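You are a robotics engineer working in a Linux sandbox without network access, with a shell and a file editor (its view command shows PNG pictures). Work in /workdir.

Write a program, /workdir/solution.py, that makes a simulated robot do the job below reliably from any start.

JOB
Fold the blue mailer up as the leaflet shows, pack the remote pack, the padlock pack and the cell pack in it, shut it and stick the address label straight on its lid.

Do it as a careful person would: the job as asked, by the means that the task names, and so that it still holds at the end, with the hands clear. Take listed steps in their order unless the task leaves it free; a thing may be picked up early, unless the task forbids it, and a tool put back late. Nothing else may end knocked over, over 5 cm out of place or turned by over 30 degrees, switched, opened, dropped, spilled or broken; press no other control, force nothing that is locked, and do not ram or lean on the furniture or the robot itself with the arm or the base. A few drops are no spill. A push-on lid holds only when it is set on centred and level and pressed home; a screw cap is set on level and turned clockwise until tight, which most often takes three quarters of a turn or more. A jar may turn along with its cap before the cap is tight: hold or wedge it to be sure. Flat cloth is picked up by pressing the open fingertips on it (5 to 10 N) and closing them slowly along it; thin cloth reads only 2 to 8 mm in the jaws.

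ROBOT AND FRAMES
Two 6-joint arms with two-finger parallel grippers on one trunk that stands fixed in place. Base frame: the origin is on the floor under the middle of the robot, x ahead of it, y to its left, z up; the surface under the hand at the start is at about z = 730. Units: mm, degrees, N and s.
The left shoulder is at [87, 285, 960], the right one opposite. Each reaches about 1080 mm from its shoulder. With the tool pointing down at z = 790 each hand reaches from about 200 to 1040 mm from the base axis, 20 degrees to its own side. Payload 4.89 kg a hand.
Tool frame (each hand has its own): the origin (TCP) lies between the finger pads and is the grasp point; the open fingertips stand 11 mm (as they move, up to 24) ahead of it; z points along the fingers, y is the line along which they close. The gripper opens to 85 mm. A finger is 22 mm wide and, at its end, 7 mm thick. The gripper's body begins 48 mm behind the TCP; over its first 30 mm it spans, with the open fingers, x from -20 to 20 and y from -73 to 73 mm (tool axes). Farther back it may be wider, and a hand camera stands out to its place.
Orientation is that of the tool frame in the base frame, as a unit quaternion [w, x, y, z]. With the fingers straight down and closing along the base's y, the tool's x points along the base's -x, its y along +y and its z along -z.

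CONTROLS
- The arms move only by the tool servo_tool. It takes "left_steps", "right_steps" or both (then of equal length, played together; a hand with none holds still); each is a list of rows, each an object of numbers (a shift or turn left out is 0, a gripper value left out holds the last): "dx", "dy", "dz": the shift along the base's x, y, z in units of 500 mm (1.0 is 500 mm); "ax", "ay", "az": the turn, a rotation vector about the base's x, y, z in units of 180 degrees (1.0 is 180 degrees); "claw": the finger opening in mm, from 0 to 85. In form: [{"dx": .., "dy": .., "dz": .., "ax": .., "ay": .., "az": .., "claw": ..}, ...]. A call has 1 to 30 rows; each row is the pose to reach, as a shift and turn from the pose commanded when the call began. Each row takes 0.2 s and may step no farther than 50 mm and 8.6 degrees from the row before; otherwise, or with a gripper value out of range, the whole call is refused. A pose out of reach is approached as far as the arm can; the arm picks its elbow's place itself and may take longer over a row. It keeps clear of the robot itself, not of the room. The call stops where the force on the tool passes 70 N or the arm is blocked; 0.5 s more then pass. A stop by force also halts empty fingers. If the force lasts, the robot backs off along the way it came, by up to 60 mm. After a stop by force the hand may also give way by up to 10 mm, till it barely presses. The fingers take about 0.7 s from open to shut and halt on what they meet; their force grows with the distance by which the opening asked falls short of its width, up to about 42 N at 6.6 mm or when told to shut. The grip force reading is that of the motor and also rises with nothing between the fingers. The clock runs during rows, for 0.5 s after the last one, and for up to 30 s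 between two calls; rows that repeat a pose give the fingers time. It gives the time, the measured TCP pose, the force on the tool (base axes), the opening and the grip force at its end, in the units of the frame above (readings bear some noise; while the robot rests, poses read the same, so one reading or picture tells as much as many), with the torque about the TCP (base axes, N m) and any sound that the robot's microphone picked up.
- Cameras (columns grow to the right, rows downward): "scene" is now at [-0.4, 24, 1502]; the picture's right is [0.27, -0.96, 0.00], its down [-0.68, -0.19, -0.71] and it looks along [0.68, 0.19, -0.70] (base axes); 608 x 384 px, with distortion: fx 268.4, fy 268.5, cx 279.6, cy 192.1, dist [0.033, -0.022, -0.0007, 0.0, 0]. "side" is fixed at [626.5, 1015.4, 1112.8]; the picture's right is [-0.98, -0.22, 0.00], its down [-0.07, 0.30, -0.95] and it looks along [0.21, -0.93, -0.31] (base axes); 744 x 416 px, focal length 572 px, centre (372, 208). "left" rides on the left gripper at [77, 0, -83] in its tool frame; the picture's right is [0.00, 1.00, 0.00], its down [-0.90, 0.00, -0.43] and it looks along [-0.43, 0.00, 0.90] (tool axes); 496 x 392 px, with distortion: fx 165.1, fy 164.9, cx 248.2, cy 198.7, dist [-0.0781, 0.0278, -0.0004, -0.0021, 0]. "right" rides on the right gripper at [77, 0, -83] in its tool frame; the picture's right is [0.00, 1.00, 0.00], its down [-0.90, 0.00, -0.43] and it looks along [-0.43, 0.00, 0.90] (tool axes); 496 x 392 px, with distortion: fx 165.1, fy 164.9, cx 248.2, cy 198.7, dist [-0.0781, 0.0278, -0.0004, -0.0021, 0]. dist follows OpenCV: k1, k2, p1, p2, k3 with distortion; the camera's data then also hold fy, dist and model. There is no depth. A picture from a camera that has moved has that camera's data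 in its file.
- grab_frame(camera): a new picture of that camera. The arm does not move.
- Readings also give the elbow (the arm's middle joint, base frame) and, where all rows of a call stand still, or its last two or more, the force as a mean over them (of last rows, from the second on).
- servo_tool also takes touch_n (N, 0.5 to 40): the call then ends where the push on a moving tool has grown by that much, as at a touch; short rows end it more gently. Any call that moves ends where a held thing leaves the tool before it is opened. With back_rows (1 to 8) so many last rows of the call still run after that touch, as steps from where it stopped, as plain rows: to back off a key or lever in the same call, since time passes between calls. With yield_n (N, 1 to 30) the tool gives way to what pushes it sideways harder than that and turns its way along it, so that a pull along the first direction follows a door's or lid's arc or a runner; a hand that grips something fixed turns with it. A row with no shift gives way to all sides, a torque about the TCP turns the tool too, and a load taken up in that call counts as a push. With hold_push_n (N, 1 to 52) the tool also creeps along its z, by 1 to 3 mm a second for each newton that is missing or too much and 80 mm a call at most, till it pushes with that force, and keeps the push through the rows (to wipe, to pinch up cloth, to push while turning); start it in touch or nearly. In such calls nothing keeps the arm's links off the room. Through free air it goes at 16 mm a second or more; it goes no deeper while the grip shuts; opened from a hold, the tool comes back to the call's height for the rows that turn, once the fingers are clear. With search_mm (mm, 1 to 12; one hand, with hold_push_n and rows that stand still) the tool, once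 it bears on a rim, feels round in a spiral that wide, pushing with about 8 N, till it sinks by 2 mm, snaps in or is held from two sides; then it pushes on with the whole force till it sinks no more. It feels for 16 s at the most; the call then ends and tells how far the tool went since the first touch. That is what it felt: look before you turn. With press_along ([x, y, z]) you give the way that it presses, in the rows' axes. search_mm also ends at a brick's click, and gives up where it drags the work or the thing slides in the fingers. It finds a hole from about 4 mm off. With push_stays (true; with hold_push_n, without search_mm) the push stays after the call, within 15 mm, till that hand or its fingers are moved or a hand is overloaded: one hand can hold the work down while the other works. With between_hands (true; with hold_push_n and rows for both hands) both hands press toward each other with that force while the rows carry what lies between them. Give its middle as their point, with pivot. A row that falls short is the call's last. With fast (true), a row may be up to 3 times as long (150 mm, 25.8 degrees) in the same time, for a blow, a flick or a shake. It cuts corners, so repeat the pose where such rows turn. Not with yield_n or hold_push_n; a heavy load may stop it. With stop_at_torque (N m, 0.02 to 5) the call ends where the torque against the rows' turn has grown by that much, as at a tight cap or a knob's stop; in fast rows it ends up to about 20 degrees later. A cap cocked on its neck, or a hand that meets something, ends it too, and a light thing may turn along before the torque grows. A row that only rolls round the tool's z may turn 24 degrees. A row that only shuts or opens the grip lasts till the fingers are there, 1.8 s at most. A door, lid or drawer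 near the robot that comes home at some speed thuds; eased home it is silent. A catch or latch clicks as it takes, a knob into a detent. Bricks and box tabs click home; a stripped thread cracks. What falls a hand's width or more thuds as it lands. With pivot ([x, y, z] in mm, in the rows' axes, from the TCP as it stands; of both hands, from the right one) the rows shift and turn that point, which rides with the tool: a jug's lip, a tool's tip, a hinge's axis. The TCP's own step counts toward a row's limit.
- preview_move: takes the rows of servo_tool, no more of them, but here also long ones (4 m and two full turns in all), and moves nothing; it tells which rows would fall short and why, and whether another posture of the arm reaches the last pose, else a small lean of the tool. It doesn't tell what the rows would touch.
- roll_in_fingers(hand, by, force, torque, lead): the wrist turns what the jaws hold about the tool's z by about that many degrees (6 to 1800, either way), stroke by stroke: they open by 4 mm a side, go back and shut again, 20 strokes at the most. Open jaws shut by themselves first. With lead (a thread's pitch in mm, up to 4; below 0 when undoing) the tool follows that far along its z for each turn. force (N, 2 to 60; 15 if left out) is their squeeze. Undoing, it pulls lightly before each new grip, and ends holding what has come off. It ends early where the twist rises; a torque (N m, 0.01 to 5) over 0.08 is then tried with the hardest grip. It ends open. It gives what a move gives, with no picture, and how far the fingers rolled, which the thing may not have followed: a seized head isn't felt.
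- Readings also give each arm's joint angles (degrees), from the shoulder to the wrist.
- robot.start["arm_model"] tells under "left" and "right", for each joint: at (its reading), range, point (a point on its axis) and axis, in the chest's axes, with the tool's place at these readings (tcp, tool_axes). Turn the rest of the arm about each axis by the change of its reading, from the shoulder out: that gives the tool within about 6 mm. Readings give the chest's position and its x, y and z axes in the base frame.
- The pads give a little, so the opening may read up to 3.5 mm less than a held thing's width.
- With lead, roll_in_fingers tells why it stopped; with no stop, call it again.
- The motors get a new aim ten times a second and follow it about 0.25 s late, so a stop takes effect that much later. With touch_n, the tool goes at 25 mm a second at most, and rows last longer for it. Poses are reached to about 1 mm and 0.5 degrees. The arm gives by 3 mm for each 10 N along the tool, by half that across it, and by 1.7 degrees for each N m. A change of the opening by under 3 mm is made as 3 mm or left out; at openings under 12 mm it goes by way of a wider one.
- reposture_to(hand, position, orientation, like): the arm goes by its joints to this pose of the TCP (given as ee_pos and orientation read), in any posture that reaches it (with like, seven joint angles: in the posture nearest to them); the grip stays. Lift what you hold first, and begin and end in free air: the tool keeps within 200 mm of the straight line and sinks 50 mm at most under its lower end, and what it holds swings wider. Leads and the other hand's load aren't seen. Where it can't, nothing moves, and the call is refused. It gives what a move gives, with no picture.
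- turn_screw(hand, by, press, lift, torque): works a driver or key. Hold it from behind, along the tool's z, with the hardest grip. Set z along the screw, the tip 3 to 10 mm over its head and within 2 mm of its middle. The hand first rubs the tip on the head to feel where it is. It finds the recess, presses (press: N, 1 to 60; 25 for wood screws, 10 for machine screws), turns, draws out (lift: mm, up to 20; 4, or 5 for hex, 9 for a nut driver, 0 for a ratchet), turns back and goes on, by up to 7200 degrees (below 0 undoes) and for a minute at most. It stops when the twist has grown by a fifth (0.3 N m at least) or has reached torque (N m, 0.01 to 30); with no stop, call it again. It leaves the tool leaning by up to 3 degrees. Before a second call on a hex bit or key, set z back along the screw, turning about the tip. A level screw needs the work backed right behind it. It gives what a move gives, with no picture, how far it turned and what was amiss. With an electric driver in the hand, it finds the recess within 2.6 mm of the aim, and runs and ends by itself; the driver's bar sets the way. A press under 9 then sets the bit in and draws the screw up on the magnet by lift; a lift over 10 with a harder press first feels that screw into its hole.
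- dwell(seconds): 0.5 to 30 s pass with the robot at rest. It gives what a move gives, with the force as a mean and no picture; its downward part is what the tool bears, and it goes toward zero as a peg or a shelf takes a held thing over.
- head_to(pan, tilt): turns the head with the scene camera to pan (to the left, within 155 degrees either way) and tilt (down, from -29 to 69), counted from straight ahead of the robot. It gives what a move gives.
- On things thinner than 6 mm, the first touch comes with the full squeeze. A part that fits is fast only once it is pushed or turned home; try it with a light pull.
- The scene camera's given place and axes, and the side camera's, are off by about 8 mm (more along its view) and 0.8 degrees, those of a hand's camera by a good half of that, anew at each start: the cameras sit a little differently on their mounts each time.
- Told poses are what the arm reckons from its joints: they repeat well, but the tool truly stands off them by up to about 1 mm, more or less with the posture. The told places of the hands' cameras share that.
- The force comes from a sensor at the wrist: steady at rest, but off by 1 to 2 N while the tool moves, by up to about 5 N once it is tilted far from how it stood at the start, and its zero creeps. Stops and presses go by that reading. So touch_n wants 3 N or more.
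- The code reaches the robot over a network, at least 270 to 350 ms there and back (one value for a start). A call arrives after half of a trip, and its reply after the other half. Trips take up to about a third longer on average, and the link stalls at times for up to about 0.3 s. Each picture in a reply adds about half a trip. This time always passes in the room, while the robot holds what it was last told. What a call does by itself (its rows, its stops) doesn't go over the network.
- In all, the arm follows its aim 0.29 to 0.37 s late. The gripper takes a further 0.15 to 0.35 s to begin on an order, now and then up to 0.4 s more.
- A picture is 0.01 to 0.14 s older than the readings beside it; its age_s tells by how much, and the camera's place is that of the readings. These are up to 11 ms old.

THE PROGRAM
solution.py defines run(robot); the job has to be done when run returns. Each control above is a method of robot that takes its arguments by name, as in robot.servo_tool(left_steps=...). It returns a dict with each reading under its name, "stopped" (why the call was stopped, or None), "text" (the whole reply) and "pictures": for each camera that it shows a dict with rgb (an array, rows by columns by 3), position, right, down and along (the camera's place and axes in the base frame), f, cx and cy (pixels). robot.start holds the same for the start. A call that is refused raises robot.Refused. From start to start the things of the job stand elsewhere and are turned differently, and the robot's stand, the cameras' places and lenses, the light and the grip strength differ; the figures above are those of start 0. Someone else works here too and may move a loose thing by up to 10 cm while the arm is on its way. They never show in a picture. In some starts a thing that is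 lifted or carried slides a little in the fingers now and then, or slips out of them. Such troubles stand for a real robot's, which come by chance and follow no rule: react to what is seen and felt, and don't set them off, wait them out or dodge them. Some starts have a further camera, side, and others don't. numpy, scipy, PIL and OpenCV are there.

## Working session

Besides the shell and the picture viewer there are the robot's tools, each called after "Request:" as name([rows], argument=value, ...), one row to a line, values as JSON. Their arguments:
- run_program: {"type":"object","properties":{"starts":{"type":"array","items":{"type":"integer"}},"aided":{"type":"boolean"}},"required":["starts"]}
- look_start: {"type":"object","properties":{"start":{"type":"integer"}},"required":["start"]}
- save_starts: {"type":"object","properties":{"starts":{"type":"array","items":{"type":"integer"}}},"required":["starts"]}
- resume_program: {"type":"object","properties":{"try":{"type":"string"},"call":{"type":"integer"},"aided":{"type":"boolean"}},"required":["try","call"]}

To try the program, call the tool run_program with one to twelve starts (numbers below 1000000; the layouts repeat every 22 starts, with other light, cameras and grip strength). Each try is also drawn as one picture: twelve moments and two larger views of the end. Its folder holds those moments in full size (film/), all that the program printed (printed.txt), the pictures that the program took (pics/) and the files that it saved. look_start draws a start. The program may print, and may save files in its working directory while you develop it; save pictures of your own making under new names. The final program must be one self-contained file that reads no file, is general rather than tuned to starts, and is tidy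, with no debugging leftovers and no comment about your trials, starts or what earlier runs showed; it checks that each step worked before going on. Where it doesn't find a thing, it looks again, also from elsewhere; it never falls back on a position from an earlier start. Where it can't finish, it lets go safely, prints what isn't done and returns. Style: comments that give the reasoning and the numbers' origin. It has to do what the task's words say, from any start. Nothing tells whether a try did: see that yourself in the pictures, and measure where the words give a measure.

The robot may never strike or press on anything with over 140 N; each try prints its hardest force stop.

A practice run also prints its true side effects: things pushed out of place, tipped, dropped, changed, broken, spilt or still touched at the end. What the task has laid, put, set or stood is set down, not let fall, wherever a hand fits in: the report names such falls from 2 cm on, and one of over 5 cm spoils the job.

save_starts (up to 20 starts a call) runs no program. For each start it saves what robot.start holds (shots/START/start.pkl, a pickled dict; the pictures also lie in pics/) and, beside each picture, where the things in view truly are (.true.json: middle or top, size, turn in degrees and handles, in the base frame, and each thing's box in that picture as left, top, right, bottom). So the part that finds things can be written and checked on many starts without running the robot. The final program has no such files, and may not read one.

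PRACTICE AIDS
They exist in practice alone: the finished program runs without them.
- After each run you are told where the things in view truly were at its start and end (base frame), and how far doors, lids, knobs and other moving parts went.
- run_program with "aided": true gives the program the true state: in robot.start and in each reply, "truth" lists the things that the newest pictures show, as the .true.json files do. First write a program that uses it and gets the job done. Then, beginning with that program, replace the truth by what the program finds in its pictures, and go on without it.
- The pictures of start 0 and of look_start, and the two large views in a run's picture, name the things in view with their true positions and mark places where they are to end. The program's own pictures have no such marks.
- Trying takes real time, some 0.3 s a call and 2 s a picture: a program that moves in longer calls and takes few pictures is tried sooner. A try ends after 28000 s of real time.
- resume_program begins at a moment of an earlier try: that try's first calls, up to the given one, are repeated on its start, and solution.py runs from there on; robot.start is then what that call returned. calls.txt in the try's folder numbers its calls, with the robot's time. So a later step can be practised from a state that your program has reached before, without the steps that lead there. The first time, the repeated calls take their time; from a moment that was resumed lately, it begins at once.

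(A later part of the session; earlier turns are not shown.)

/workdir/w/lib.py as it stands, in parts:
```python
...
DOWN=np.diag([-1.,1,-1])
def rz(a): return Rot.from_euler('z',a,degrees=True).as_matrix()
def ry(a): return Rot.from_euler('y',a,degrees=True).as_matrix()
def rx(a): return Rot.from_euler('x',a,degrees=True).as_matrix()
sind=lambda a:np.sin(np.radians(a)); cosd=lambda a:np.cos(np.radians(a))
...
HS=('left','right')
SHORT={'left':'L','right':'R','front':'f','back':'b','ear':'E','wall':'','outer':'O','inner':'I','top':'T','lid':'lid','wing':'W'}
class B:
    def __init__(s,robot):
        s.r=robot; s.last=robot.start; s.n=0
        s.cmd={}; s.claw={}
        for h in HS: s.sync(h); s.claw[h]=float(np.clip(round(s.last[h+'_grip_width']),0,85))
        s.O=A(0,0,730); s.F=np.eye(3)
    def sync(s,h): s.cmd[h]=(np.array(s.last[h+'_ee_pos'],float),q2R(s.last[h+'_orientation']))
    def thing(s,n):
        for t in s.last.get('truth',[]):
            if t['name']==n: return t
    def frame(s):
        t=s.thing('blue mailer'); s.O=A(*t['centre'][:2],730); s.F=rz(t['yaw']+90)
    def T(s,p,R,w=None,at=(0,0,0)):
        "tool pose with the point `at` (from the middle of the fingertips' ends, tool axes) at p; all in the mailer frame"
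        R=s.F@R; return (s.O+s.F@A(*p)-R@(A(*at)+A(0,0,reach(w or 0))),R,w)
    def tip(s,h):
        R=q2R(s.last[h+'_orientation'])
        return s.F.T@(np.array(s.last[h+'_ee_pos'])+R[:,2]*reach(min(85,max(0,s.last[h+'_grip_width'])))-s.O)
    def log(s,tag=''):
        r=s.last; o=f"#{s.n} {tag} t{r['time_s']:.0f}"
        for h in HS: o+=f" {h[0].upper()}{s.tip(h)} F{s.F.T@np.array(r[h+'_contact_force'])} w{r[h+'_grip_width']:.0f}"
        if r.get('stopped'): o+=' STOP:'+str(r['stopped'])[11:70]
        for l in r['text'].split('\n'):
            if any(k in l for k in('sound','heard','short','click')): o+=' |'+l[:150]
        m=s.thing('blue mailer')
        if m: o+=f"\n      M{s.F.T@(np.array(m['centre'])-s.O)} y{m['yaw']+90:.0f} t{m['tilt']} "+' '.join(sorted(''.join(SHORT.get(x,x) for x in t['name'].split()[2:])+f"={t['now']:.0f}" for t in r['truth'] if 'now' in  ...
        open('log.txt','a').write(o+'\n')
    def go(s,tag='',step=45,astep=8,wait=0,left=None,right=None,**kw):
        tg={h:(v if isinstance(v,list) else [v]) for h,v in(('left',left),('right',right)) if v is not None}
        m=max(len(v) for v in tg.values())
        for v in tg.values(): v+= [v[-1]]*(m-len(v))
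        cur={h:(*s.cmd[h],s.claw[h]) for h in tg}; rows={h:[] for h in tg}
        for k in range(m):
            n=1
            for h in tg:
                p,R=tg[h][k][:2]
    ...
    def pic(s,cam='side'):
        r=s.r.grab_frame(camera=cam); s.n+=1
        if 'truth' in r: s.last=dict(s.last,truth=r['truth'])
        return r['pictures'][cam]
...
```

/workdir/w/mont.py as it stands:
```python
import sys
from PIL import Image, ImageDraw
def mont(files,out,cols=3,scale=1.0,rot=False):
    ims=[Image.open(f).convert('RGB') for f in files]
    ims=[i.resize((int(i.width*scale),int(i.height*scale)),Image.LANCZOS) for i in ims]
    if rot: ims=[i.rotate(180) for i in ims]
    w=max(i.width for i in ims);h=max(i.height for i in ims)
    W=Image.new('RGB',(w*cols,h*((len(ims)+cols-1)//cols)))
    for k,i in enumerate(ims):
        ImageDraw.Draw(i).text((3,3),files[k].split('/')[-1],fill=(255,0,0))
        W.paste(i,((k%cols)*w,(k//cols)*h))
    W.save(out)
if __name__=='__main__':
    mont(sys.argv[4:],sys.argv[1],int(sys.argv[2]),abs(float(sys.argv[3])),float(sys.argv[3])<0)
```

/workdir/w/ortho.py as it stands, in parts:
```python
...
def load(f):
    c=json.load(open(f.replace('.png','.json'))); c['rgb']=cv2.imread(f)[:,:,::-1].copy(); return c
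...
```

```bash
cd /workdir; w/lg | sed -E '6,$s/R\[.*M/M/'; D=$(w/last); python3 w/mont.py w/m.jpg 2 1 $(ls $D/pics/*side.png | tail -4)
```

```text
/workdir/runs/010_start2
#3 press t8 L[-221.1 39.8 150.4] F[-1.5 -2.5 -0.3] w0 R[70. -29.6 8.5] F[-3.1 -1.5 11.6] w86 M[0. 0. 1.] y-1 t0
#4 drag t11 L[-260.4 69.9 100.6] F[-1.1 -2.5 -0.5] w0 R[-18.1 -0.5 8.1] F[3.7 -2.5 8.9] w86 M[-85.5 27.5 2.] y-1 t0
#5 press t13 L[-175.2 42.3 100.8] F[-1.5 -2.7 -0.5] w0 R[68.4 -27.8 7.7] F[-0.9 -2. 20.6] w87 M[0. 0. 1.] y-1 t0
#7 under t16 L[-98.1 24.7 -21.5] F[-4.6 -2.8 -1.9] w0 R[68.7 -27.8 7.8] F[-0.9 -1.8 21.1] w87 M[0. 0. 2.] y-1 t0 f=5
#9 to-10 t19 L[-100.2 25.4 -13.5] F[-2.2 -2. -3.1] w0 M[0. 0. 2.] y-1 t1 b=1 f=8
#10 to-5 t21 L[-100.6 25.2 -9.9] F[-1.5 -3. -3.3] w0 M[0. 0. 3.] y-1 t2 b=2 f=9
#11 to0 t23 L[-100.8 25.2 -5.9] F[-1.5 -2.7 -3.5] w0 M[0. 0. 4.] y-1 t3 b=3 f=10
#12 to5 t25 L[-101.6 24.7 -2.3] F[-1.9 -2.9 -3.9] w0 M[0. 0. 5.] y-1 t4 RO=1 b=4 f=11
#13 to10 t27 L[-101. 25. 2.2] F[-3.4 -3.5 -4.] w0 M[0. 0. 6.] y-1 t5 RO=1 b=5 f=12
#14 to15 t29 L[-100.4 25.1 6.2] F[-2.9 -3.6 -3.8] w0 M[0. 0. 6.] y-1 t6 RO=1 b=6 f=13
#15 to20 t31 L[-99.8 25.1 9.9] F[-4.6 -3.7 -3.7] w0 M[0. 0. 7.] y-1 t6 RO=1 b=6 f=15
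#16 off5 t33 L[-101.1 25. -2.] F[-3.6 -2.2 -2.5] w0 M[0. 0. 5.] y-1 t3 RO=1 b=4 f=11
#17 off-10 t35 L[-100.9 25.3 -13.5] F[-5. -3.1 -1.5] w0 M[0. 0. 2.] y-1 t1 RO=1 b=1 f=8
#18 off-20 t38 L[-98.5 25.1 -21.3] F[-2.5 -3.6 -0.9] w0 M[0. 0. 2.] y-1 t0 RO=1 f=5
#19 to30 t41 L[-97.3 25. 17.3] F[-6. -4.1 -3.3] w0 M[0. 0. 7.] y-1 t6 RO=1 b=6 f=22
#20 off15 t44 L[-100.5 25.3 6.] F[-3.5 -1.8 -2.3] w0 M[0. 0. 5.] y-1 t3 RO=1 b=3 f=18
#21 off0 t46 L[-101.4 25.1 -5.9] F[-4. -3.3 -0.9] w0 M[0. 0. 2.] y-1 t0 RO=1 f=15
#22 off-15 t48 L[-99.1 24.8 -17.6] F[-1.7 -2.9 -0.1] w0 M[0. 0. 1.] y-1 t0 RO=1 f=8
#23 off-20 t50 L[-97.8 25.1 -20.8] F[-1.5 -2.9 -0.2] w0 M[0. 0. 1.] y-1 t0 RO=1 f=8
#24 to45 t55 L[-90.2 25.1 27.1] F[-5. -4.1 -2.6] w0 M[0. 0. 6.] y-1 t5 RO=1 b=5 f=37
#25 off30 t57 L[-96.1 25.2 17.2] F[-2.4 -1.9 -2.2] w0 M[0. 0. 4.] y-1 t3 RO=1 b=3 f=31
#26 off15 t59 L[-100.5 25.2 6.3] F[-3.1 -2.4 -1.8] w0 M[0. 0. 2.] y-1 t0 RO=1 f=26
#27 off0 t62 L[-101.4 25.1 -5.8] F[-1.8 -2.9 -0.3] w0 M[0. 0. 1.] y-1 t0 RO=1 f=16
#28 off-15 t64 L[-99.1 25.4 -17.6] F[-1.7 -2.9 -0.2] w0 M[0. 0. 1.] y-1 t0 RO=1 f=16
#29 off-20 t66 L[-97.9 25. -21.1] F[-1.6 -2.8 -0.2] w0 M[0. 0. 1.] y-1 t0 RO=1 f=16
#30 to60 t71 L[-81.4 25. 35.] F[-5.8 -2.4 -1.9] w0 M[0. 0. 4.] y-1 t3 RO=1 b=3 f=55
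#31 off45 t73 L[-89.7 25.2 26.5] F[-2.4 -1.8 -2.1] w0 M[0. 0. 3.] y-1 t2 RO=1 b=2 f=45
#32 off30 t76 L[-96.2 25.5 17.4] F[-2.2 -1.7 -0.5] w0 M[0. 0. 2.] y-1 t0 RO=1 f=38
#33 off15 t78 L[-99.7 25.3 6.3] F[-1.7 -3. -0.5] w0 M[0. 0. 1.] y-1 t0 RO=1 f=27
#34 off0 t80 L[-101. 25.1 -5.4] F[-1.7 -2.9 0.1] w0 M[0. 0. 1.] y-1 t0 RO=1 f=27
#35 off-15 t83 L[-99.2 25.5 -17.] F[-1.8 -2.6 0.4] w0 M[0. 0. 1.] y-1 t0 RO=1 f=27
#36 off-20 t85 L[-97.4 25.8 -20.6] F[-1.9 -2.5 0.1] w0 M[0. 0. 1.] y-1 t0 RO=1 f=27
#37 to90 t91 L[-59.8 25.2 42.7] F[-4.6 -1.6 -1.9] w0 M[0. 0. 3.] y-1 t1 LO=1 RO=1 b=1 f=87
#39 off75 t94 L[-70.6 25.1 39.8] F[-3.7 -1.7 -0.6] w0 M[0. 0. 2.] y-1 t0 LO=1 RO=1 f=75
#40 off60 t96 L[-80.8 24.8 34.8] F[-2.4 -1.4 -0.2] w0 M[0. 0. 1.] y-1 t0 RO=1 f=62
#41 off45 t98 L[-89.4 25.3 27.5] F[-1.7 -3. -0.8] w0 M[0. 0. 1.] y-1 t0 RO=1 f=50
#42 off30 t101 L[-95.8 25.3 17.5] F[-1.6 -2.5 -0.3] w0 M[0. 0. 1.] y-1 t0 RO=1 f=45
#43 off15 t103 L[-100. 25.4 6.5] F[-1.8 -2.7 -0.4] w0 M[0. 0. 1.] y-1 t0 RO=1 f=45
#44 off0 t106 L[-100.7 25. -6.] F[-1.5 -2.8 -0.2] w0 M[0. 0. 1.] y-1 t0 RO=1 f=45
#45 to110 t112 L[-45.4 25.3 41.5] F[-4.7 -1.1 -1.1] w0 M[0. 0. 2.] y-1 t0 LO=1 RO=1 f=107
#46 off95 t114 L[-55.9 25.4 44.2] F[-2.5 -1.3 1.1] w0 M[0. 0. 1.] y-1 t0 LO=1 RO=1 f=94
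#47 off80 t116 L[-66.8 25. 41.6] F[-2.4 -2. -0.7] w0 M[0. 0. 2.] y-1 t0 LO=1 RO=1 f=80
#48 off65 t119 L[-77.2 25.3 37.2] F[-2.2 -1.5 -0.7] w0 M[0. 0. 2.] y-1 t0 RO=1 f=67
#49 off50 t121 L[-86.2 25. 29.8] F[-1.5 -1.9 -0.3] w0 M[0. 0. 1.] y-1 t0 RO=1 f=56
#50 off35 t124 L[-93.7 24.8 21.] F[-1.2 -2.6 0.] w0 M[0. 0. 1.] y-1 t0 RO=1 f=56
#51 off20 t126 L[-99.2 25.4 9.7] F[-1.5 -2.3 -0.1] w0 M[0. 0. 1.] y-1 t0 RO=1 f=56
#52 to130 t132 L[-31.6 25.1 36.2] F[-3.3 -1.1 1.2] w0 M[0. 0. 1.] y-1 t0 LO=1 RO=1 f=125
#54 off115 t135 L[-41. 25. 41.] F[-2.3 -1. 1.5] w0 M[0. 0. 1.] y-1 t0 LO=1 RO=1 f=112
#55 off100 t137 L[-51.8 25.1 42.6] F[-1.9 -0.7 0.6] w0 M[0. 0. 1.] y-1 t0 LO=1 RO=1 f=99
#56 off85 t140 L[-63.2 25. 42.4] F[-2.2 -2.1 -0.4] w0 M[0. 0. 1.] y-1 t0 LO=1 RO=1 f=85
#57 off70 t142 L[-73.4 25.7 38.8] F[-1.4 -1.4 -0.3] w0 M[0. 0. 1.] y-1 t0 LO=1 RO=1 f=71
#58 off55 t144 L[-83.3 25. 32.5] F[-1.3 -2.3 -0.3] w0 M[0. 0. 1.] y-1 t0 RO=1 f=68
#59 off40 t147 L[-92.1 25.3 24.3] F[-1.4 -2.2 -0.1] w0 M[0. 0. 1.] y-1 t0 RO=1 f=68
#60 to150 t153 L[-23.8 25.2 29.5] F[-16.7 0.8 15.7] w0 M[1. 0. 1.] y-2 t0 LfE=-4 RfE=-4 f=136
#61 off135 t155 L[-28.1 25.1 33.5] F[-0.8 -0.5 1.8] w0 M[1. 0. 1.] y-2 t0 LfE=-1 RfE=-1 f=131
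#62 off120 t158 L[-37.5 25.2 39.8] F[-2. -0.7 0.4] w0 M[1. 0. 1.] y-2 t0 LfE=-1 RfE=-1 f=117
#63 off105 t161 L[-47.4 24.8 42.3] F[-2.1 -1.3 0.8] w0 M[1. 0. 1.] y-2 t0 LfE=-1 RfE=-1 f=104
#64 off90 t163 L[-58.9 24.2 42.] F[-1.7 -1.7 -0.6] w0 M[1. 0. 1.] y-2 t0 LfE=-1 RfE=-1 f=89
#65 off75 t166 L[-69.2 25.1 40.] F[-1.3 -1.9 -0.7] w0 M[1. 0. 1.] y-2 t0 LfE=-1 RfE=-1 f=77
#66 off60 t168 L[-79.8 24.6 34.] F[-1.3 -2.2 -0.4] w0 M[1. 0. 1.] y-2 t0 LfE=-1 RfE=-1 f=77
#67 to170 t174 L[-14.3 24.6 15.4] F[-7.7 -0. 15.9] w0 M[1. 0. 1.] y-2 t0 LfE=-73 RfE=-73 f=160
#69 off155 t177 L[-17.2 24.5 21.6] F[-1.5 0.1 3.7] w0 M[1. 0. 1.] y-2 t0 LfE=-53 RfE=-53 f=152
#70 off140 t180 L[-24. 24.5 29.5] F[-0.3 -0.1 -0.2] w0 M[1. 0. 1.] y-2 t0 LfE=-41 RfE=-41 f=147
#71 off125 t182 L[-33.6 25. 36.9] F[-0.7 -0.5 -0.4] w0 M[1. 0. 1.] y-2 t0 LfE=-41 RfE=-41 f=147
#72 off110 t184 L[-43.1 24.3 41.3] F[-0.6 -1. 0.] w0 M[1. 0. 1.] y-2 t0 LfE=-41 RfE=-41 f=147
#73 off95 t187 L[-54.6 24.8 42.9] F[-1.1 -1.4 -0.4] w0 M[1. 0. 1.] y-2 t0 LfE=-41 RfE=-41 f=147
#74 off80 t189 L[-66. 24.8 41.1] F[-0.6 -1.7 -0.7] w0 M[1. 0. 1.] y-2 t0 LfE=-41 RfE=-41 f=147
#75 dw t195 L[-66. 24.7 41.2] F[-0.6 -1.8 -0.4] w0 M[1. 0. 1.] y-2 t0 LfE=-40 RfE=-40 f=147
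#76 dw t216 L[-65.9 24.7 41.2] F[-0.7 -1.7 -0.4] w0 M[1. 0. 1.] y-2 t0 LfE=-40 RfE=-40 f=147
```

View /workdir/w/m.jpg

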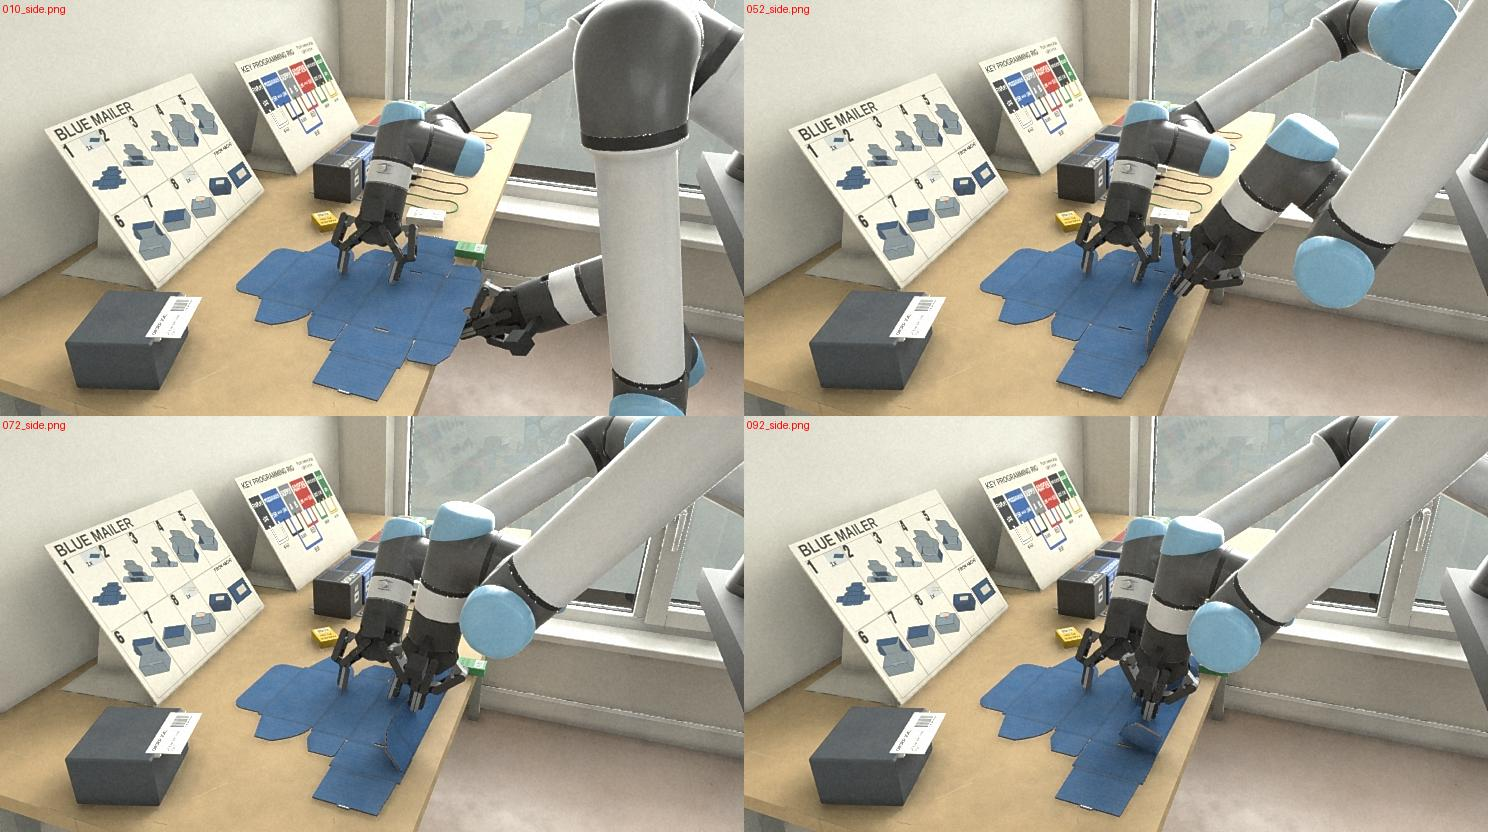

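```bash
cd /workdir; for g in osmesa egl; do MUJOCO_GL=$g timeout 60 python3 - <<'E' 2>&1 | tail -1
import mujoco
m=mujoco.MjModel.from_xml_string('<mujoco><worldbody><light/><geom size=".1"/></worldbody></mujoco>');d=mujoco.MjData(m);mujoco.mj_forward(m,d)
r=mujoco.Renderer(m,240,320);r.update_scene(d);print(r.render().mean())
E
done; which gcc g++ cc; python3 -c "import numba" 2>&1 | tail -1
python3 - <<'E'
import pickle,numpy as np
np.set_printoptions(precision=1,suppress=True,linewidth=200)
for s in (0,5,11):
    st=pickle.load(open(f'/workdir/shots/{s}/start.pkl','rb'))
    for h in('left','right'):
        a=st['arm_model'][h]; print(h,a['at'],np.array(a['point']).ravel(),a['tcp'])
    print({c:(p['f'],p['cx'],p['cy'],p['rgb'].shape,p.get('dist')) for c,p in st['pictures'].items()})
E
```

```text
AttributeError: 'NoneType' object has no attribute 'glGetError'
AttributeError: 'NoneType' object has no attribute 'eglQueryString'
ModuleNotFoundError: No module named 'numba'
left [-11.15, -1.18, 0.0, 107.86, 106.73, 90.02, -11.09] [ 60.  420.    0.   86.7 284.6   0.   86.7 284.6   0.   52.8 411.4 424.9 421.2 484.  312.4 445.7 359.4 312.4 543.9 378.8 212.5] [544.0, 378.9, 70.4]
right [14.88, 15.12, 0.0, 97.32, 112.41, 89.97, 14.89] [  60.  -420.     0.    24.6 -286.6    0.    24.6 -286.6    0.   165.3 -384.8  410.3  515.5 -291.8  260.7  482.9 -169.   260.7  579.5 -143.3  160.6] [579.4, -143.2, 18.6]
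{'scene': (268.4, 279.6, 192.1, (384, 608, 3), array([ 0., -0., -0.,  0.,  0.])), 'right': (165.1, 248.2, 198.7, (392, 496, 3), array([-0.1,  0. , -0. , -0. ,  0. ])), 'left': (165.1, 248.2, 198.7, (392, 496, 3), array([-0.1,  0. , -0. , -0. ,  0. ])), 'side': (571.5, 372.0, 208.0, (416, 744, 3), None)}
left [-24.87, 11.51, 0.0, 101.45, 112.98, 89.99, -24.9] [ 60.  420.    0.  118.  294.8   0.  118.  294.8   0.  139.9 449.3 416.5 467.3 601.1 263.5 520.7 485.9 263.5 611.5 528.  163.6] [611.6, 528.0, 21.5]
right [21.78, 14.99, 0.0, 91.14, 106.15, 89.97, 21.81] [  60.  -420.     0.     8.8 -291.9    0.     8.8 -291.9    0.   159.5 -372.7  410.5  509.1 -233.   301.7  462.  -115.   301.7  554.9  -77.9  201.7] [554.9, -77.8, 59.7]
{'scene': (303.4, 279.6, 192.1, (384, 608, 3), array([ 0., -0., -0.,  0.,  0.])), 'right': (165.1, 248.2, 198.7, (392, 496, 3), array([-0.1,  0. , -0. , -0. ,  0. ])), 'left': (165.1, 248.2, 198.7, (392, 496, 3), array([-0.1,  0. , -0. , -0. ,  0. ])), 'side': (571.5, 372.0, 208.0, (416, 744, 3), None)}
left [-15.74, 7.88, 0.0, 92.68, 100.55, 90.0, -15.77] [ 60.  420.    0.   97.5 287.2   0.   97.5 287.2   0.  118.  429.1 421.  488.9 533.6 349.1 523.4 411.4 349.1 619.6 438.5 249.1] [619.6, 438.5, 107.1]
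right [23.77, 15.77, 0.0, 83.65, 99.51, 90.02, 23.64] [  60.  -420.     0.     4.4 -293.7    0.     4.4 -293.7    0.   162.9 -367.   409.   516.8 -211.2  344.8  465.6  -94.9  344.8  557.3  -54.6  245. ] [557.5, -54.6, 103.0]
{'scene': (267.8, 279.6, 192.1, (384, 608, 3), array([ 0., -0., -0.,  0.,  0.])), 'right': (165.1, 248.2, 198.7, (392, 496, 3), array([-0.1,  0. , -0. , -0. ,  0. ])), 'left': (165.1, 248.2, 198.7, (392, 496, 3), array([-0.1,  0. , -0. , -0. ,  0. ])), 'side': (571.5, 372.0, 208.0, (416, 744, 3), None)}which: no gcc in (/usr/local/sbin:/usr/local/bin:/usr/sbin:/usr/bin:/sbin:/bin)
which: no g++ in (/usr/local/sbin:/usr/local/bin:/usr/sbin:/usr/bin:/sbin:/bin)
which: no cc in (/usr/local/sbin:/usr/local/bin:/usr/sbin:/usr/bin:/sbin:/bin)
```

```bash
cd /workdir
cat > w/sim.py <<'E'
"""My own stand-in for planning: mailer + two floating grippers, arms only by IK."""
import mujoco, numpy as np, cv2
from scipy.spatial.transform import Rotation as Rot
A=lambda *x: np.array(x,float)
def ik(h,p,R):
    s=1 if h=='left' else -1; z=R[:,2]; W3=np.array(p)-242*z; c=A(60,420*s,960); d=W3-c; r=np.hypot(*d[:2])
    psi=np.arctan2(d[1],d[0])+s*np.arcsin(134/r); f=A(np.cos(psi),np.sin(psi),0); n=A(-f[1],f[0],0)
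    a6=np.cross(z,n); sn=np.linalg.norm(a6); a6/=sn; W2=W3-100*a6; e=W2-c; x,y=e@f,e[2]; D=np.hypot(x,y)
    slack=817.3-D; D=min(D,817.2); t=np.arctan2(y,x)+np.arccos((425**2+D*D-392.3**2)/(2*425*D))
    E=c+425*(f*np.cos(t)+A(0,0,np.sin(t))); m=-s*n; W1=W2-127*m
    q7=np.degrees(np.arctan2(np.cross(a6,-R[:,0])@z,a6@-R[:,0]))
    caps=dict(upper=(c+138*m,E+138*m,56),elbow=(E-45*m,E+190*m,58),fore=(E+7*m,W1,42),w1=(W1-45*m,W2,41),w2=(W2-50*a6,W3,40),w3=(W3-50*z,W3+100*z,40),grip=(W3+100*z,W3+150*z,40))
    cam=np.array(p)+R@A(80,0,-92); caps['cam']=(cam-R[:,1]*8,cam+R[:,1]*8,24)
    return slack,sn,q7,caps
def segd(a,b,c,d):
    t=np.linspace(0,1,25)[:,None]; P=a+(b-a)*t; e=d-c; k=np.clip((P-c)@e/(e@e),0,1)[:,None]
    return np.linalg.norm(P-c-k*e,axis=1).min()
def armgap(cl,cr):
    return min((segd(a[0],a[1],b[0],b[1])-a[2]-b[2],i,j) for i,a in cl.items() for j,b in cr.items() if i not in('upper','elbow') or j not in('upper','elbow'))
PAN={}
def build(x,y,yaw,edge=610):
    meshes=[]
    def mesh(name,poly,rgb='.25 .42 .65 1',t=1.5):
        v=' '.join(f'{a/1e3} {b/1e3} {z/1e3}' for a,b in poly for z in(-t,t)); meshes.append(f'<mesh name="{name}" vertex="{v}"/>')
        return f'<geom name="{name}" type="mesh" mesh="{name}" class="card" rgba="{rgb}"/>'
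    def body(name,pos,axis,L,poly,kids='',rgb='.25 .42 .65 1'):
        PAN[name]=L
        return f'<body name="{name}" pos="{pos[0]/1e3} {pos[1]/1e3} 0"><joint name="{name}" axis="{axis}" damping="{L*6e-6}" frictionloss="{L*4e-5}" armature="2e-5" stiffness="1"/>{mesh(name,poly,rgb)}{kids}</body>'
    rect=lambda a,b,c,d:[(a,c),(b,c),(b,d),(a,d)]
    def sides(f): return ''.join(f(s,'left' if s>0 else 'right') for s in(1,-1))
    ear=lambda k,nm:sides(lambda s,n:body(f'{n} {nm} ear',(0,s*89.8),f'{s} 0 0',57,[(k*a,s*b) for a,b in[(2.5,0),(2.5,42),(5,46),(43,46),(57.5,22),(58.5,0)]],rgb='.2 .6 .6 1'))
    front=body('front wall',(-51.4,0),'0 1 0',180,rect(-62,0,-89.8,89.8),ear(-1,'front'))
    wings=sides(lambda s,n:body(f'{n} lid wing',(0,s*81.8),f'{s} 0 0',93,[(a,s*b) for a,b in[(2,0),(5,14),(14,29),(28,43),(46.5,53.5),(76,53.5),(95,0)]],rgb='.5 .4 .7 1'))
    tuck=body('tuck',(101.7,0),'0 -1 0',154,[(0,-77),(40,-77),(53,-71),(59,-57),(59,57),(53,71),(40,77),(0,77)],rgb='.5 .4 .7 1')
    back=body('back wall',(51.4,0),'0 -1 0',180,rect(0,62.4,-89.8,89.8),ear(1,'back')+body('lid',(62.4,0),'0 -1 0',164,rect(0,101.7,-81.8,81.8),wings+tuck,'.35 .5 .8 1'))
    def side(s,n):
        inner=body(f'{n} inner wall',(0,s*6.6),f'{s} 0 0',97,[(-48.7,0),(48.7,0),(45,s*61.2),(-45,s*61.2)],rgb='.4 .6 .85 1')
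        top=body(f'{n} wall top',(0,s*63),f'{s} 0 0',97,rect(-48.7,48.7,0,s*6.6),inner)
        return body(f'{n} outer wall',(0,s*93.4),f'{s} 0 0',105,rect(-52.5,52.5,0,s*63),top)
    mail=f'<body name="base" pos="{x/1e3} {y/1e3} .7315" euler="0 0 {yaw}"><freejoint/>{mesh("base",rect(-51.4,51.4,-93.4,93.4))}{front}{back}{sides(side)}</body>'
    def grip(h):
        def fing(s):
            e=f'euler="0 0 {0 if s>0 else 180}"'; n=f'{h}{s}'
            return f'''<body {e} gravcomp="1"><body pos="0 .0132 -.0775" gravcomp="1"><joint name="{n}a" class="f"/><geom class="g" name="{n}link" type="box" size=".0195 .005 .030" pos="0 .0185 .022" euler="-40 0 0"/>
            <body pos="0 .037 .044" gravcomp="1"><joint name="{n}b" class="f"/><geom class="g" name="{n}fol" type="box" size=".0135 .013 .006" pos="0 .009 -.003" euler="-20 0 0"/>
            <geom class="g" name="{n}pad" type="box" size=".011 .0035 .01875" pos="0 -.0042 .02575" rgba=".6 .6 .6 1"/></body></body>
            <body pos="0 .0306 -.0835" gravcomp="1"><joint name="{n}c" class="f"/><geom class="g" name="{n}drv" type="box" size=".009 .02 .006" pos="0 .016 -.002"/><geom class="g" name="{n}cpl" type="box" size=".0135 .006 .027" pos="0 .0346 .0197" euler="-7 0 0"/></body></body>'''
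        return f'''<body name="m{h}" mocap="true"/><body name="{h}" gravcomp="1"><freejoint name="{h}"/><inertial pos="0 0 0" mass="1" diaginertia=".006 .006 .006"/>
        <geom class="g" name="{h}palm" type="box" size=".02 .04 .014" pos="0 0 -.076"/><geom class="g" name="{h}body" type="cylinder" size=".039 .045" pos="0 0 -.127"/><geom class="g" name="{h}w3" type="cylinder" size=".04 .06" pos="0 0 -.232" rgba=".6 .8 .9 1"/>
        <geom class="g" name="{h}cam" type="box" size=".021 .021 .012" pos=".082 0 -.094" euler="0 -25.5 0" rgba=".5 .1 .1 1"/><geom class="g" name="{h}brk" type="capsule" size=".007" fromto=".035 0 -.135 .08 0 -.105"/>{fing(1)}{fing(-1)}</body>'''
    act=''.join(f'<position joint="{h}{s}{j}" kp="{60 if j=="b" else 25}" kv=".2" forcerange="{"-9 9" if j=="b" else "-2.3 2.3"}"/>' for h in('left','right') for s in(1,-1) for j in 'ac')
    eq=''.join(f'<joint joint1="{h}{s}b" joint2="{h}{s}a" polycoef="0 -1 0 0 0" solref=".003 1" solimp=".99 .999 .001"/>' for h in('left','right') for s in(1,-1))
    return f'''<mujoco><option timestep=".001" integrator="implicitfast" cone="elliptic" impratio="10"/>
    <default><geom solref=".003 1" solimp=".97 .995 .001"/><default class="card"><geom density="160" friction=".37" contype="1" conaffinity="7"/></default>
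    <default class="g"><geom rgba=".25 .25 .25 1" friction=".55" contype="2" conaffinity="4" mass=".02"/></default><default class="f"><joint axis="1 0 0" armature=".003" damping=".05"/></default></default>
    <asset>{"".join(meshes)}</asset><worldbody><geom name="table" type="box" size=".3 .7 .015" pos="{edge/1e3+.3} -.1 .715" rgba=".8 .68 .5 1" friction=".37" contype="4" conaffinity="0"/>{mail}{grip("left")}{grip("right")}</worldbody>
    <contact>{"".join(f'<exclude body1="{n} outer wall" body2="{n} inner wall"/>' for n in("left","right"))}</contact><equality>{eq}</equality><actuator>{act}</actuator></mujoco>'''
def wang(w): return np.arctan2(37,44)-np.arcsin((37-(85-w)/2)/57.5)
class Fake:
    class Refused(Exception): pass
    def __init__(s,x=690,y=200,yaw=0,edge=610,angles={},quiet=False):
        s.m=m=mujoco.MjModel.from_xml_string(build(x,y,yaw,edge)); s.d=d=mujoco.MjData(m); s.t=0; s.shots=[]; s.notes=[]
        s.names=list(PAN); s.qa=np.array([m.joint(n).qposadr[0] for n in s.names]); s.ji=np.array([m.joint(n).id for n in s.names]); s.L=np.array([PAN[n] for n in s.names])
        s.mx=np.zeros(len(s.qa)); s.mn=s.mx.copy(); s.latch={}
        for n,(a,mx) in angles.items(): i=s.names.index(n); d.qpos[s.qa[i]]=np.radians(a); s.mx[i]=mx
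        s.cmd={'left':[A(540,400,1000),np.diag([-1.,1,-1]),85.],'right':[A(560,-100,1000),np.diag([-1.,1,-1]),85.]}
        s.aim={h:[v[0].copy(),v[1].copy(),v[2]] for h,v in s.cmd.items()}
        for h,v in s.cmd.items(): d.joint(h).qpos[:]=[*v[0]/1e3,0,0,1,0]
        s.F={h:np.zeros(3) for h in s.cmd}; mujoco.mj_forward(m,d); s.reset(); s.run(0.3); s.start=s.read()
    def reset(s): s.worst={'gap':(999,),'slack':(999,),'sing':(9,)}; s.touch={}
    def crease(s):
        q=np.degrees(s.d.qpos[s.qa]); s.mx=np.maximum(s.mx,q); s.mn=np.minimum(s.mn,q)
        rest=lambda a:np.interp(a,[0,8,22,55,87,136,180],[0,0,7,25,43,75,102])
        r=rest(s.mx)-rest(-s.mn); big=np.maximum(s.mx,-s.mn); M=np.interp(big,[0,8,14,40,180],[0,.13,.18,.16,.17])*s.L/180
        k=np.where(big<8,.13/8*s.L/180,M/np.maximum(big-rest(big),1))
        for n,v in s.latch.items(): i=s.names.index(n); r[i]=v; k[i]=.1
        s.m.qpos_spring[s.qa]=np.radians(r); s.m.jnt_stiffness[s.ji]=np.degrees(k)
        for n in('left','right'):
            a=[q[s.names.index(f'{n} {x}')] for x in('outer wall','wall top','inner wall')]
            if abs(a[0]-90)<5 and abs(sum(a)-270)<3 and f'{n} outer wall' not in s.latch:
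                s.notes.append('click'); s.latch.update({f'{n} {x}':90 for x in('outer wall','wall top','inner wall')})
    def pose(s,h): b=s.d.body(h); return b.xpos*1e3,b.xmat.reshape(3,3).copy()
    def run(s,T,frm=None):
        m,d=s.m,s.d; n=int(round(T/.004)); rv={h:Rot.from_matrix(s.cmd[h][1]@frm[h][1].T).as_rotvec() for h in frm or{}}
        Q=np.zeros(4);q0=np.zeros(4);dq=np.zeros(4);e=np.zeros(3);Qs={}
        for h in s.cmd:
            R=Rot.from_rotvec(np.outer(np.arange(1,n+1)/n,rv[h]))*Rot.from_matrix(frm[h][1]) if h in rv else Rot.from_matrix(np.tile(s.cmd[h][1],(n,1,1)))
            Qs[h]=R.as_quat()[:,[3,0,1,2]]
        for i in range(n):
            for k,(h,(p,R,w)) in enumerate(s.cmd.items()):
                if h in rv: p=frm[h][0]+(p-frm[h][0])*(i+1)/n
                b=d.body(h); j=d.joint(h); Rb=b.xmat.reshape(3,3); err=p/1e3-b.xpos; z=Rb[:,2]
                F=6700*err-3400*z*(z@err)-130*j.qvel[:3]; mujoco.mju_subQuat(e,Qs[h][i],b.xquat)
                d.xfrc_applied[b.id]=np.r_[F,Rb@(34*e-.8*j.qvel[3:])]; s.F[h]=-F
                s.aim[h][2]+=np.clip(w-s.aim[h][2],-.5,.5); d.ctrl[4*k:4*k+4]=wang(s.aim[h][2])
            s.crease(); mujoco.mj_step(m,d,4)
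        s.t+=T; f=np.zeros(6)
        for i,c in enumerate(d.contact):
            a,b=m.geom(c.geom1).name,m.geom(c.geom2).name
            if (a[-3:] in('pad','fol','ink','cpl','drv','alm','ody','cam','brk','tw3'))!=(b[-3:] in('pad','fol','ink','cpl','drv','alm','ody','cam','brk','tw3')):
                mujoco.mj_contactForce(m,d,i,f); key='~'.join(sorted((a,b))).replace('left','L').replace('right','R').replace('-1','').replace('1','').replace(' ',''); s.touch[key]=max(s.touch.get(key,0),f[0])
        K={h:ik(h,*s.cmd[h][:2]) for h in s.cmd}
        s.worst['gap']=min(s.worst['gap'],armgap(K['left'][3],K['right'][3]))
        if np.linalg.norm(s.cmd['left'][0]-s.cmd['right'][0])<260:
            G=[[g for g in range(m.ngeom) if m.geom(g).name.startswith(h) and ' ' not in m.geom(g).name] for h in s.cmd]
            s.worst['gap']=min(s.worst['gap'],min((1e3*mujoco.mj_geomDistance(m,d,a,b,.2,None),m.geom(a).name,m.geom(b).name) for a in G[0] for b in G[1] if np.linalg.norm(d.geom_xpos[a]-d.geom_xpos[b])<.3))
        for h in K: s.worst['slack']=min(s.worst['slack'],(K[h][0],h)); s.worst['sing']=min(s.worst['sing'],(K[h][1],h))
    def read(s,stopped=None):
        r=dict(stopped=stopped,time_s=s.t,text='\n'.join('sound '+n for n in s.notes),pictures={}); s.notes=[]
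        for h in s.cmd:
            p,R=s.pose(h); r[h+'_ee_pos']=list(p); r[h+'_orientation']=list(s.d.body(h).xquat); r[h+'_contact_force']=list(s.F[h])
            r[h+'_grip_width']=sum(42.5-37+57.5*np.sin(np.arctan2(37,44)-s.d.joint(f'{h}{k}a').qpos[0]) for k in(1,-1))
        p,R=s.pose('base')
        r['truth']=[dict(name='blue mailer',centre=list(p),yaw=np.degrees(np.arctan2(R[1,0],R[0,0]))-90,tilt=round(np.degrees(np.arccos(min(1,R[2,2])))))]+[dict(name='blue mailer '+n,now=np.degrees(s.d.qpos[a])) for n,a in zip(s.names,s.qa)]
        return r
    def report(s):
        w=s.worst; o=f" gap{w['gap'][0]:.0f}{w['gap'][1:]}"*bool(w['gap'][0]<30)+f" slack{w['slack'][0]:.0f}{w['slack'][1][0] if len(w['slack'])>1 else ''}"*bool(w['slack'][0]<40)+f" sing{w['sing'][0]:.2f}"*bool(w['sing'][0]<.4)
        o+=' '+' '.join(f'{k}:{v:.0f}' for k,v in s.touch.items() if v>.3); s.reset(); return o
    def servo_tool(s,left_steps=None,right_steps=None,touch_n=None,**kw):
        S={h:v for h,v in(('left',left_steps),('right',right_steps)) if v}; c0={h:list(s.cmd[h]) for h in S}; F0={h:s.F[h].copy() for h in S}
        for i in range(len(next(iter(S.values())))):
            new={}
            for h,v in S.items():
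                r=v[i]; new[h]=[c0[h][0]+500*A(*(r.get(k,0) for k in('dx','dy','dz'))),Rot.from_rotvec(np.pi*A(*(r.get(k,0) for k in('ax','ay','az')))).as_matrix()@c0[h][1],r.get('claw',s.cmd[h][2])]
            n=max(1,int(max(np.linalg.norm(new[h][0]-s.cmd[h][0]) for h in S)/1)) if touch_n else 1; old={h:list(s.cmd[h]) for h in S}
            for j in range(1,n+1):
                frm={h:list(s.cmd[h]) for h in S}
                for h in S: s.cmd[h]=[old[h][0]+(new[h][0]-old[h][0])*j/n,*new[h][1:]]
                s.run(.2 if n==1 else .04,frm)
                if touch_n and any(np.linalg.norm(s.F[h]-F0[h])>touch_n+3.3 for h in S):
                    for h in s.cmd: s.cmd[h][0]=s.pose(h)[0]
                    s.run(.3); return s.read('stopped in touch')
        s.run(.3); return s.read()
    def dwell(s,seconds): s.run(min(seconds,1)); return s.read()
    def view(s,az,el,ctr=None,W=400,H=330,span=420):
        ctr=s.pose('base')[0]+A(0,0,60) if ctr is None else ctr; a,e=np.radians([az,el]); f=-A(np.cos(a)*np.cos(e),np.sin(a)*np.cos(e),np.sin(e)); r=np.cross(f,[0,0,1]); r/=np.linalg.norm(r); dn=np.cross(f,r)
        X,Y=np.meshgrid((np.arange(W)-W/2)*span/W,(np.arange(H)-H/2)*span/W); V=f*1500+X[...,None]*r+Y[...,None]*dn; V/=np.linalg.norm(V,axis=2,keepdims=True)
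        g=np.zeros(W*H,np.int32); D=np.zeros(W*H); N=np.zeros(W*H*3)
        mujoco.mj_multiRay(s.m,s.d,(ctr-1500*f)/1e3,V.ravel(),None,1,-1,g,D,N,W*H,5.)
        sh=.55+.45*np.abs(N.reshape(-1,3)@(A(.3,.5,.8))); im=np.where(g[:,None]<0,1,s.m.geom_rgba[g,:3]*sh[:,None]).reshape(H,W,3); g=g.reshape(H,W)
        im[1:,1:][(g[1:,1:]!=g[:-1,1:])|(g[1:,1:]!=g[1:,:-1])]*=.4
        return (np.clip(im,0,1)[...,::-1]*255).astype(np.uint8)
    def grab_frame(s,camera): return dict(s.read(),pictures={camera:None})
    def snap(s,tag,views=((150,25),)):
        for v in views:
            im=s.view(*v).copy(); cv2.putText(im,tag,(4,14),0,.5,(0,0,200)); s.shots.append(im)
    def sheet(s,f='/workdir/w/m.jpg',cols=4):
        I=s.shots+[s.shots[0]*0]*(-len(s.shots)%cols); cv2.imwrite(f,np.vstack([np.hstack(I[i:i+cols]) for i in range(0,len(I),cols)]))
E
python3 - <<'E'
s=open('/workdir/w/lib.py').read()
a=s.index("    def log(s"); b=s.index("    def go(s")
s=s[:a]+'''    def log(s,tag=''):
        r=s.last; o=f"#{s.n} {tag}"; V=lambda v,d=1:'('+','.join(f'{x:.{d}f}' for x in v)+')'
        for h in HS: o+=f" {h[0].upper()}{V(s.tip(h),0)}F{V(s.F.T@np.array(r[h+'_contact_force']),0)}w{r[h+'_grip_width']:.0f}"
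        if r.get('stopped'): o+=' STOP:'+str(r['stopped'])[11:90]
        for l in r['text'].split('\\n'):
            if any(k in l for k in('sound','heard','short','click')): o+=' |'+l[:150]
        m=s.thing('blue mailer')
        if m: o+=f" M{V(s.F.T@(np.array(m['centre'])-s.O),0)}y{m['yaw']+90:.0f} "+(f"t{m['tilt']} " if m['tilt'] else '')+' '.join(sorted(''.join(SHORT.get(x,x) for x in t['name'].split()[2:])+f"={t['now']:.0f}" for t in r['truth'] if 'now' in t and t['name'].startswith('blue') and abs(t['now'])>1.5))
        if hasattr(s.r,'sheet') and type(s.r).__name__=='Fake': print(o.replace('-0,','0,').replace('-0)','0)')+s.r.report())
        else: open('log.txt','a').write(o.replace('-0,','0,').replace('-0)','0)')+'\\n')
    def snap(s,tag,views=((150,25),),cam=None):
        if type(s.r).__name__=='Fake': s.r.snap(tag,views)
        elif cam: s.pic(cam)
'''+s[b:]
s=s.replace("if hasattr(s.r,'sheet') and type","if type")
open('/workdir/w/lib.py','w').write(s)
E
cat > w/lg <<'E'
#!/bin/bash
D=$(/workdir/w/last ${1:-1}); echo $D; sed -E 's/the force on the tool changed.*asked[^M]*/touch /' $D/log.txt; tail -8 $D/printed.txt | cut -c1-300
E
cat > w/t1.py <<'E'
from lib import *; from sim import *
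t0=time.time()
r=Fake(); b=B(r); b.frame(); T=b.T
RR=rx(35)@rz(90)@DOWN
b.go(right=T((70,-30,100),RR,85),left=T((-180,40,150),ry(-50)@rz(-90)@DOWN,0))
b.go(right=T((70,-30,14),RR,85)); b.go('press',right=T((70,-30,2),RR,85),step=2,wait=2)
v=25; at=(0,7,0)
def Q(a,r=45):
    t=np.interp(a,[0,60,100,130],[55,45,25,10])
    return T((-51.4-r*cosd(a)-1.3*sind(a),v,1+r*sind(a)-1.3*cosd(a)),ry(-t)@rz(-90)@DOWN,0,at)
b.go(left=T((-135,v,-18),ry(-55)@rz(-90)@DOWN,0,at)); b.go('under',left=Q(-20)); b.snap('under')
c=-20
for a in(30,90,130): b.go(str(a),left=[Q(x) for x in range(c,a+1,5)],step=8); b.snap(str(a)); c=a
b.go('off',left=[Q(x) for x in range(130,40,-5)])
r.sheet(); print(time.time()-t0,r.t)
E
cd w; python3 t1.py
```

```text
#3 press L(-180,40,150)F(0,0,0)w-0 R(70,-30,9)F(0,9,31)w86 M(0,0,2)y-0  base~Rpad:8 backwall~Rpad:5 lid~Rpad:6
#5 under L(-97,25,-21)F(0,0,0)w0 R(70,-31,9)F(0,6,29)w86 M(0,0,2)y-0  base~Rpad:8 backwall~Rpad:5 lid~Rpad:5
#6 30 L(-95,25,16)F(-1,0,-3)w-0 R(70,-31,9)F(0,3,28)w86 M(0,0,2)y-0 f=31 base~Rpad:15 backwall~Rpad:7 lid~Rpad:8 frontwall~Lpad:3
#7 90 L(-60,25,43)F(-4,0,0)w-0 R(70,-32,9)F(0,2,28)w86 M(0,-1,2)y-0 f=88 base~Rpad:14 frontwall~Lpad:4 backwall~Rpad:5 lid~Rpad:6
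#8 130 L(-31,25,37)F(-6,0,5)w-1 R(70,-32,9)F(1,1,27)w86 M(0,0,2)y-0 LfE=-4 RfE=-4 f=127 gap0('left-1drv', 'right1cpl') base~Rpad:7 frontwall~Lpad:4 backwall~Rpad:4 lid~Rpad:5
#9 off L(-89,25,27)F(0,0,0)w-0 R(70,-32,9)F(0,0,27)w86 M(0,-1,2)y-0 f=69 base~Rpad:7 frontwall~Lpad:4 backwall~Rpad:4 lid~Rpad:5
5.664127349853516 18.99999999999997
```

View /workdir/w/m.jpg

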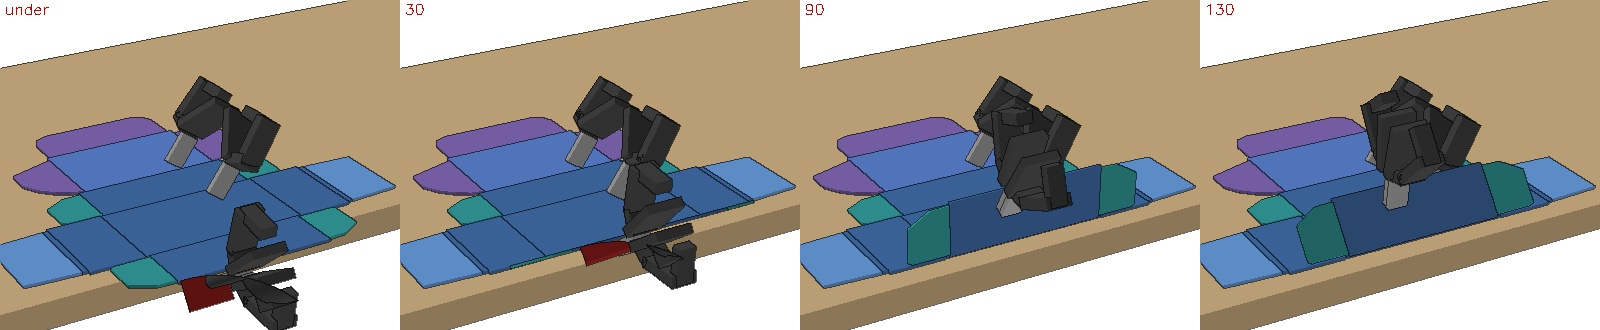

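```bash
cd /workdir/w; python3 - <<'E'
import re
s=open('sim.py').read()
for n in ('palm','body','w3','cam','brk'):
    s=re.sub(r'(<geom class="g" name="\{h\}'+n+r'"[^>]*/>)',r'<body gravcomp="1">\1</body>',s)
s=s.replace("g=np.zeros(W*H,np.int32); D=np.zeros(W*H); N=np.zeros(W*H*3)\n        mujoco.mj_multiRay(s.m,s.d,(ctr-1500*f)/1e3,V.ravel(),None,1,-1,g,D,N,W*H,5.)",
"g=np.zeros(W*H,np.int32); D=np.zeros(W*H); N=np.zeros((W*H,3)); o=(ctr-1500*f)/1e3; V=V.reshape(-1,3)\n        for i in range(W*H): mujoco.mj_ray(s.m,s.d,o,V[i],None,1,-1,g[i:i+1],N[i])")
open('sim.py','w').write(s)
E
python3 t1.py | tail -2
```

```text
#9 off L(-89,25,27)F(0,0,0)w-0 R(70,-32,9)F(0,0,27)w86 M(0,-1,2)y-0 f=69 base~Rpad:7 frontwall~Lpad:4 backwall~Rpad:5 lid~Rpad:5
6.9690306186676025 18.99999999999997
```

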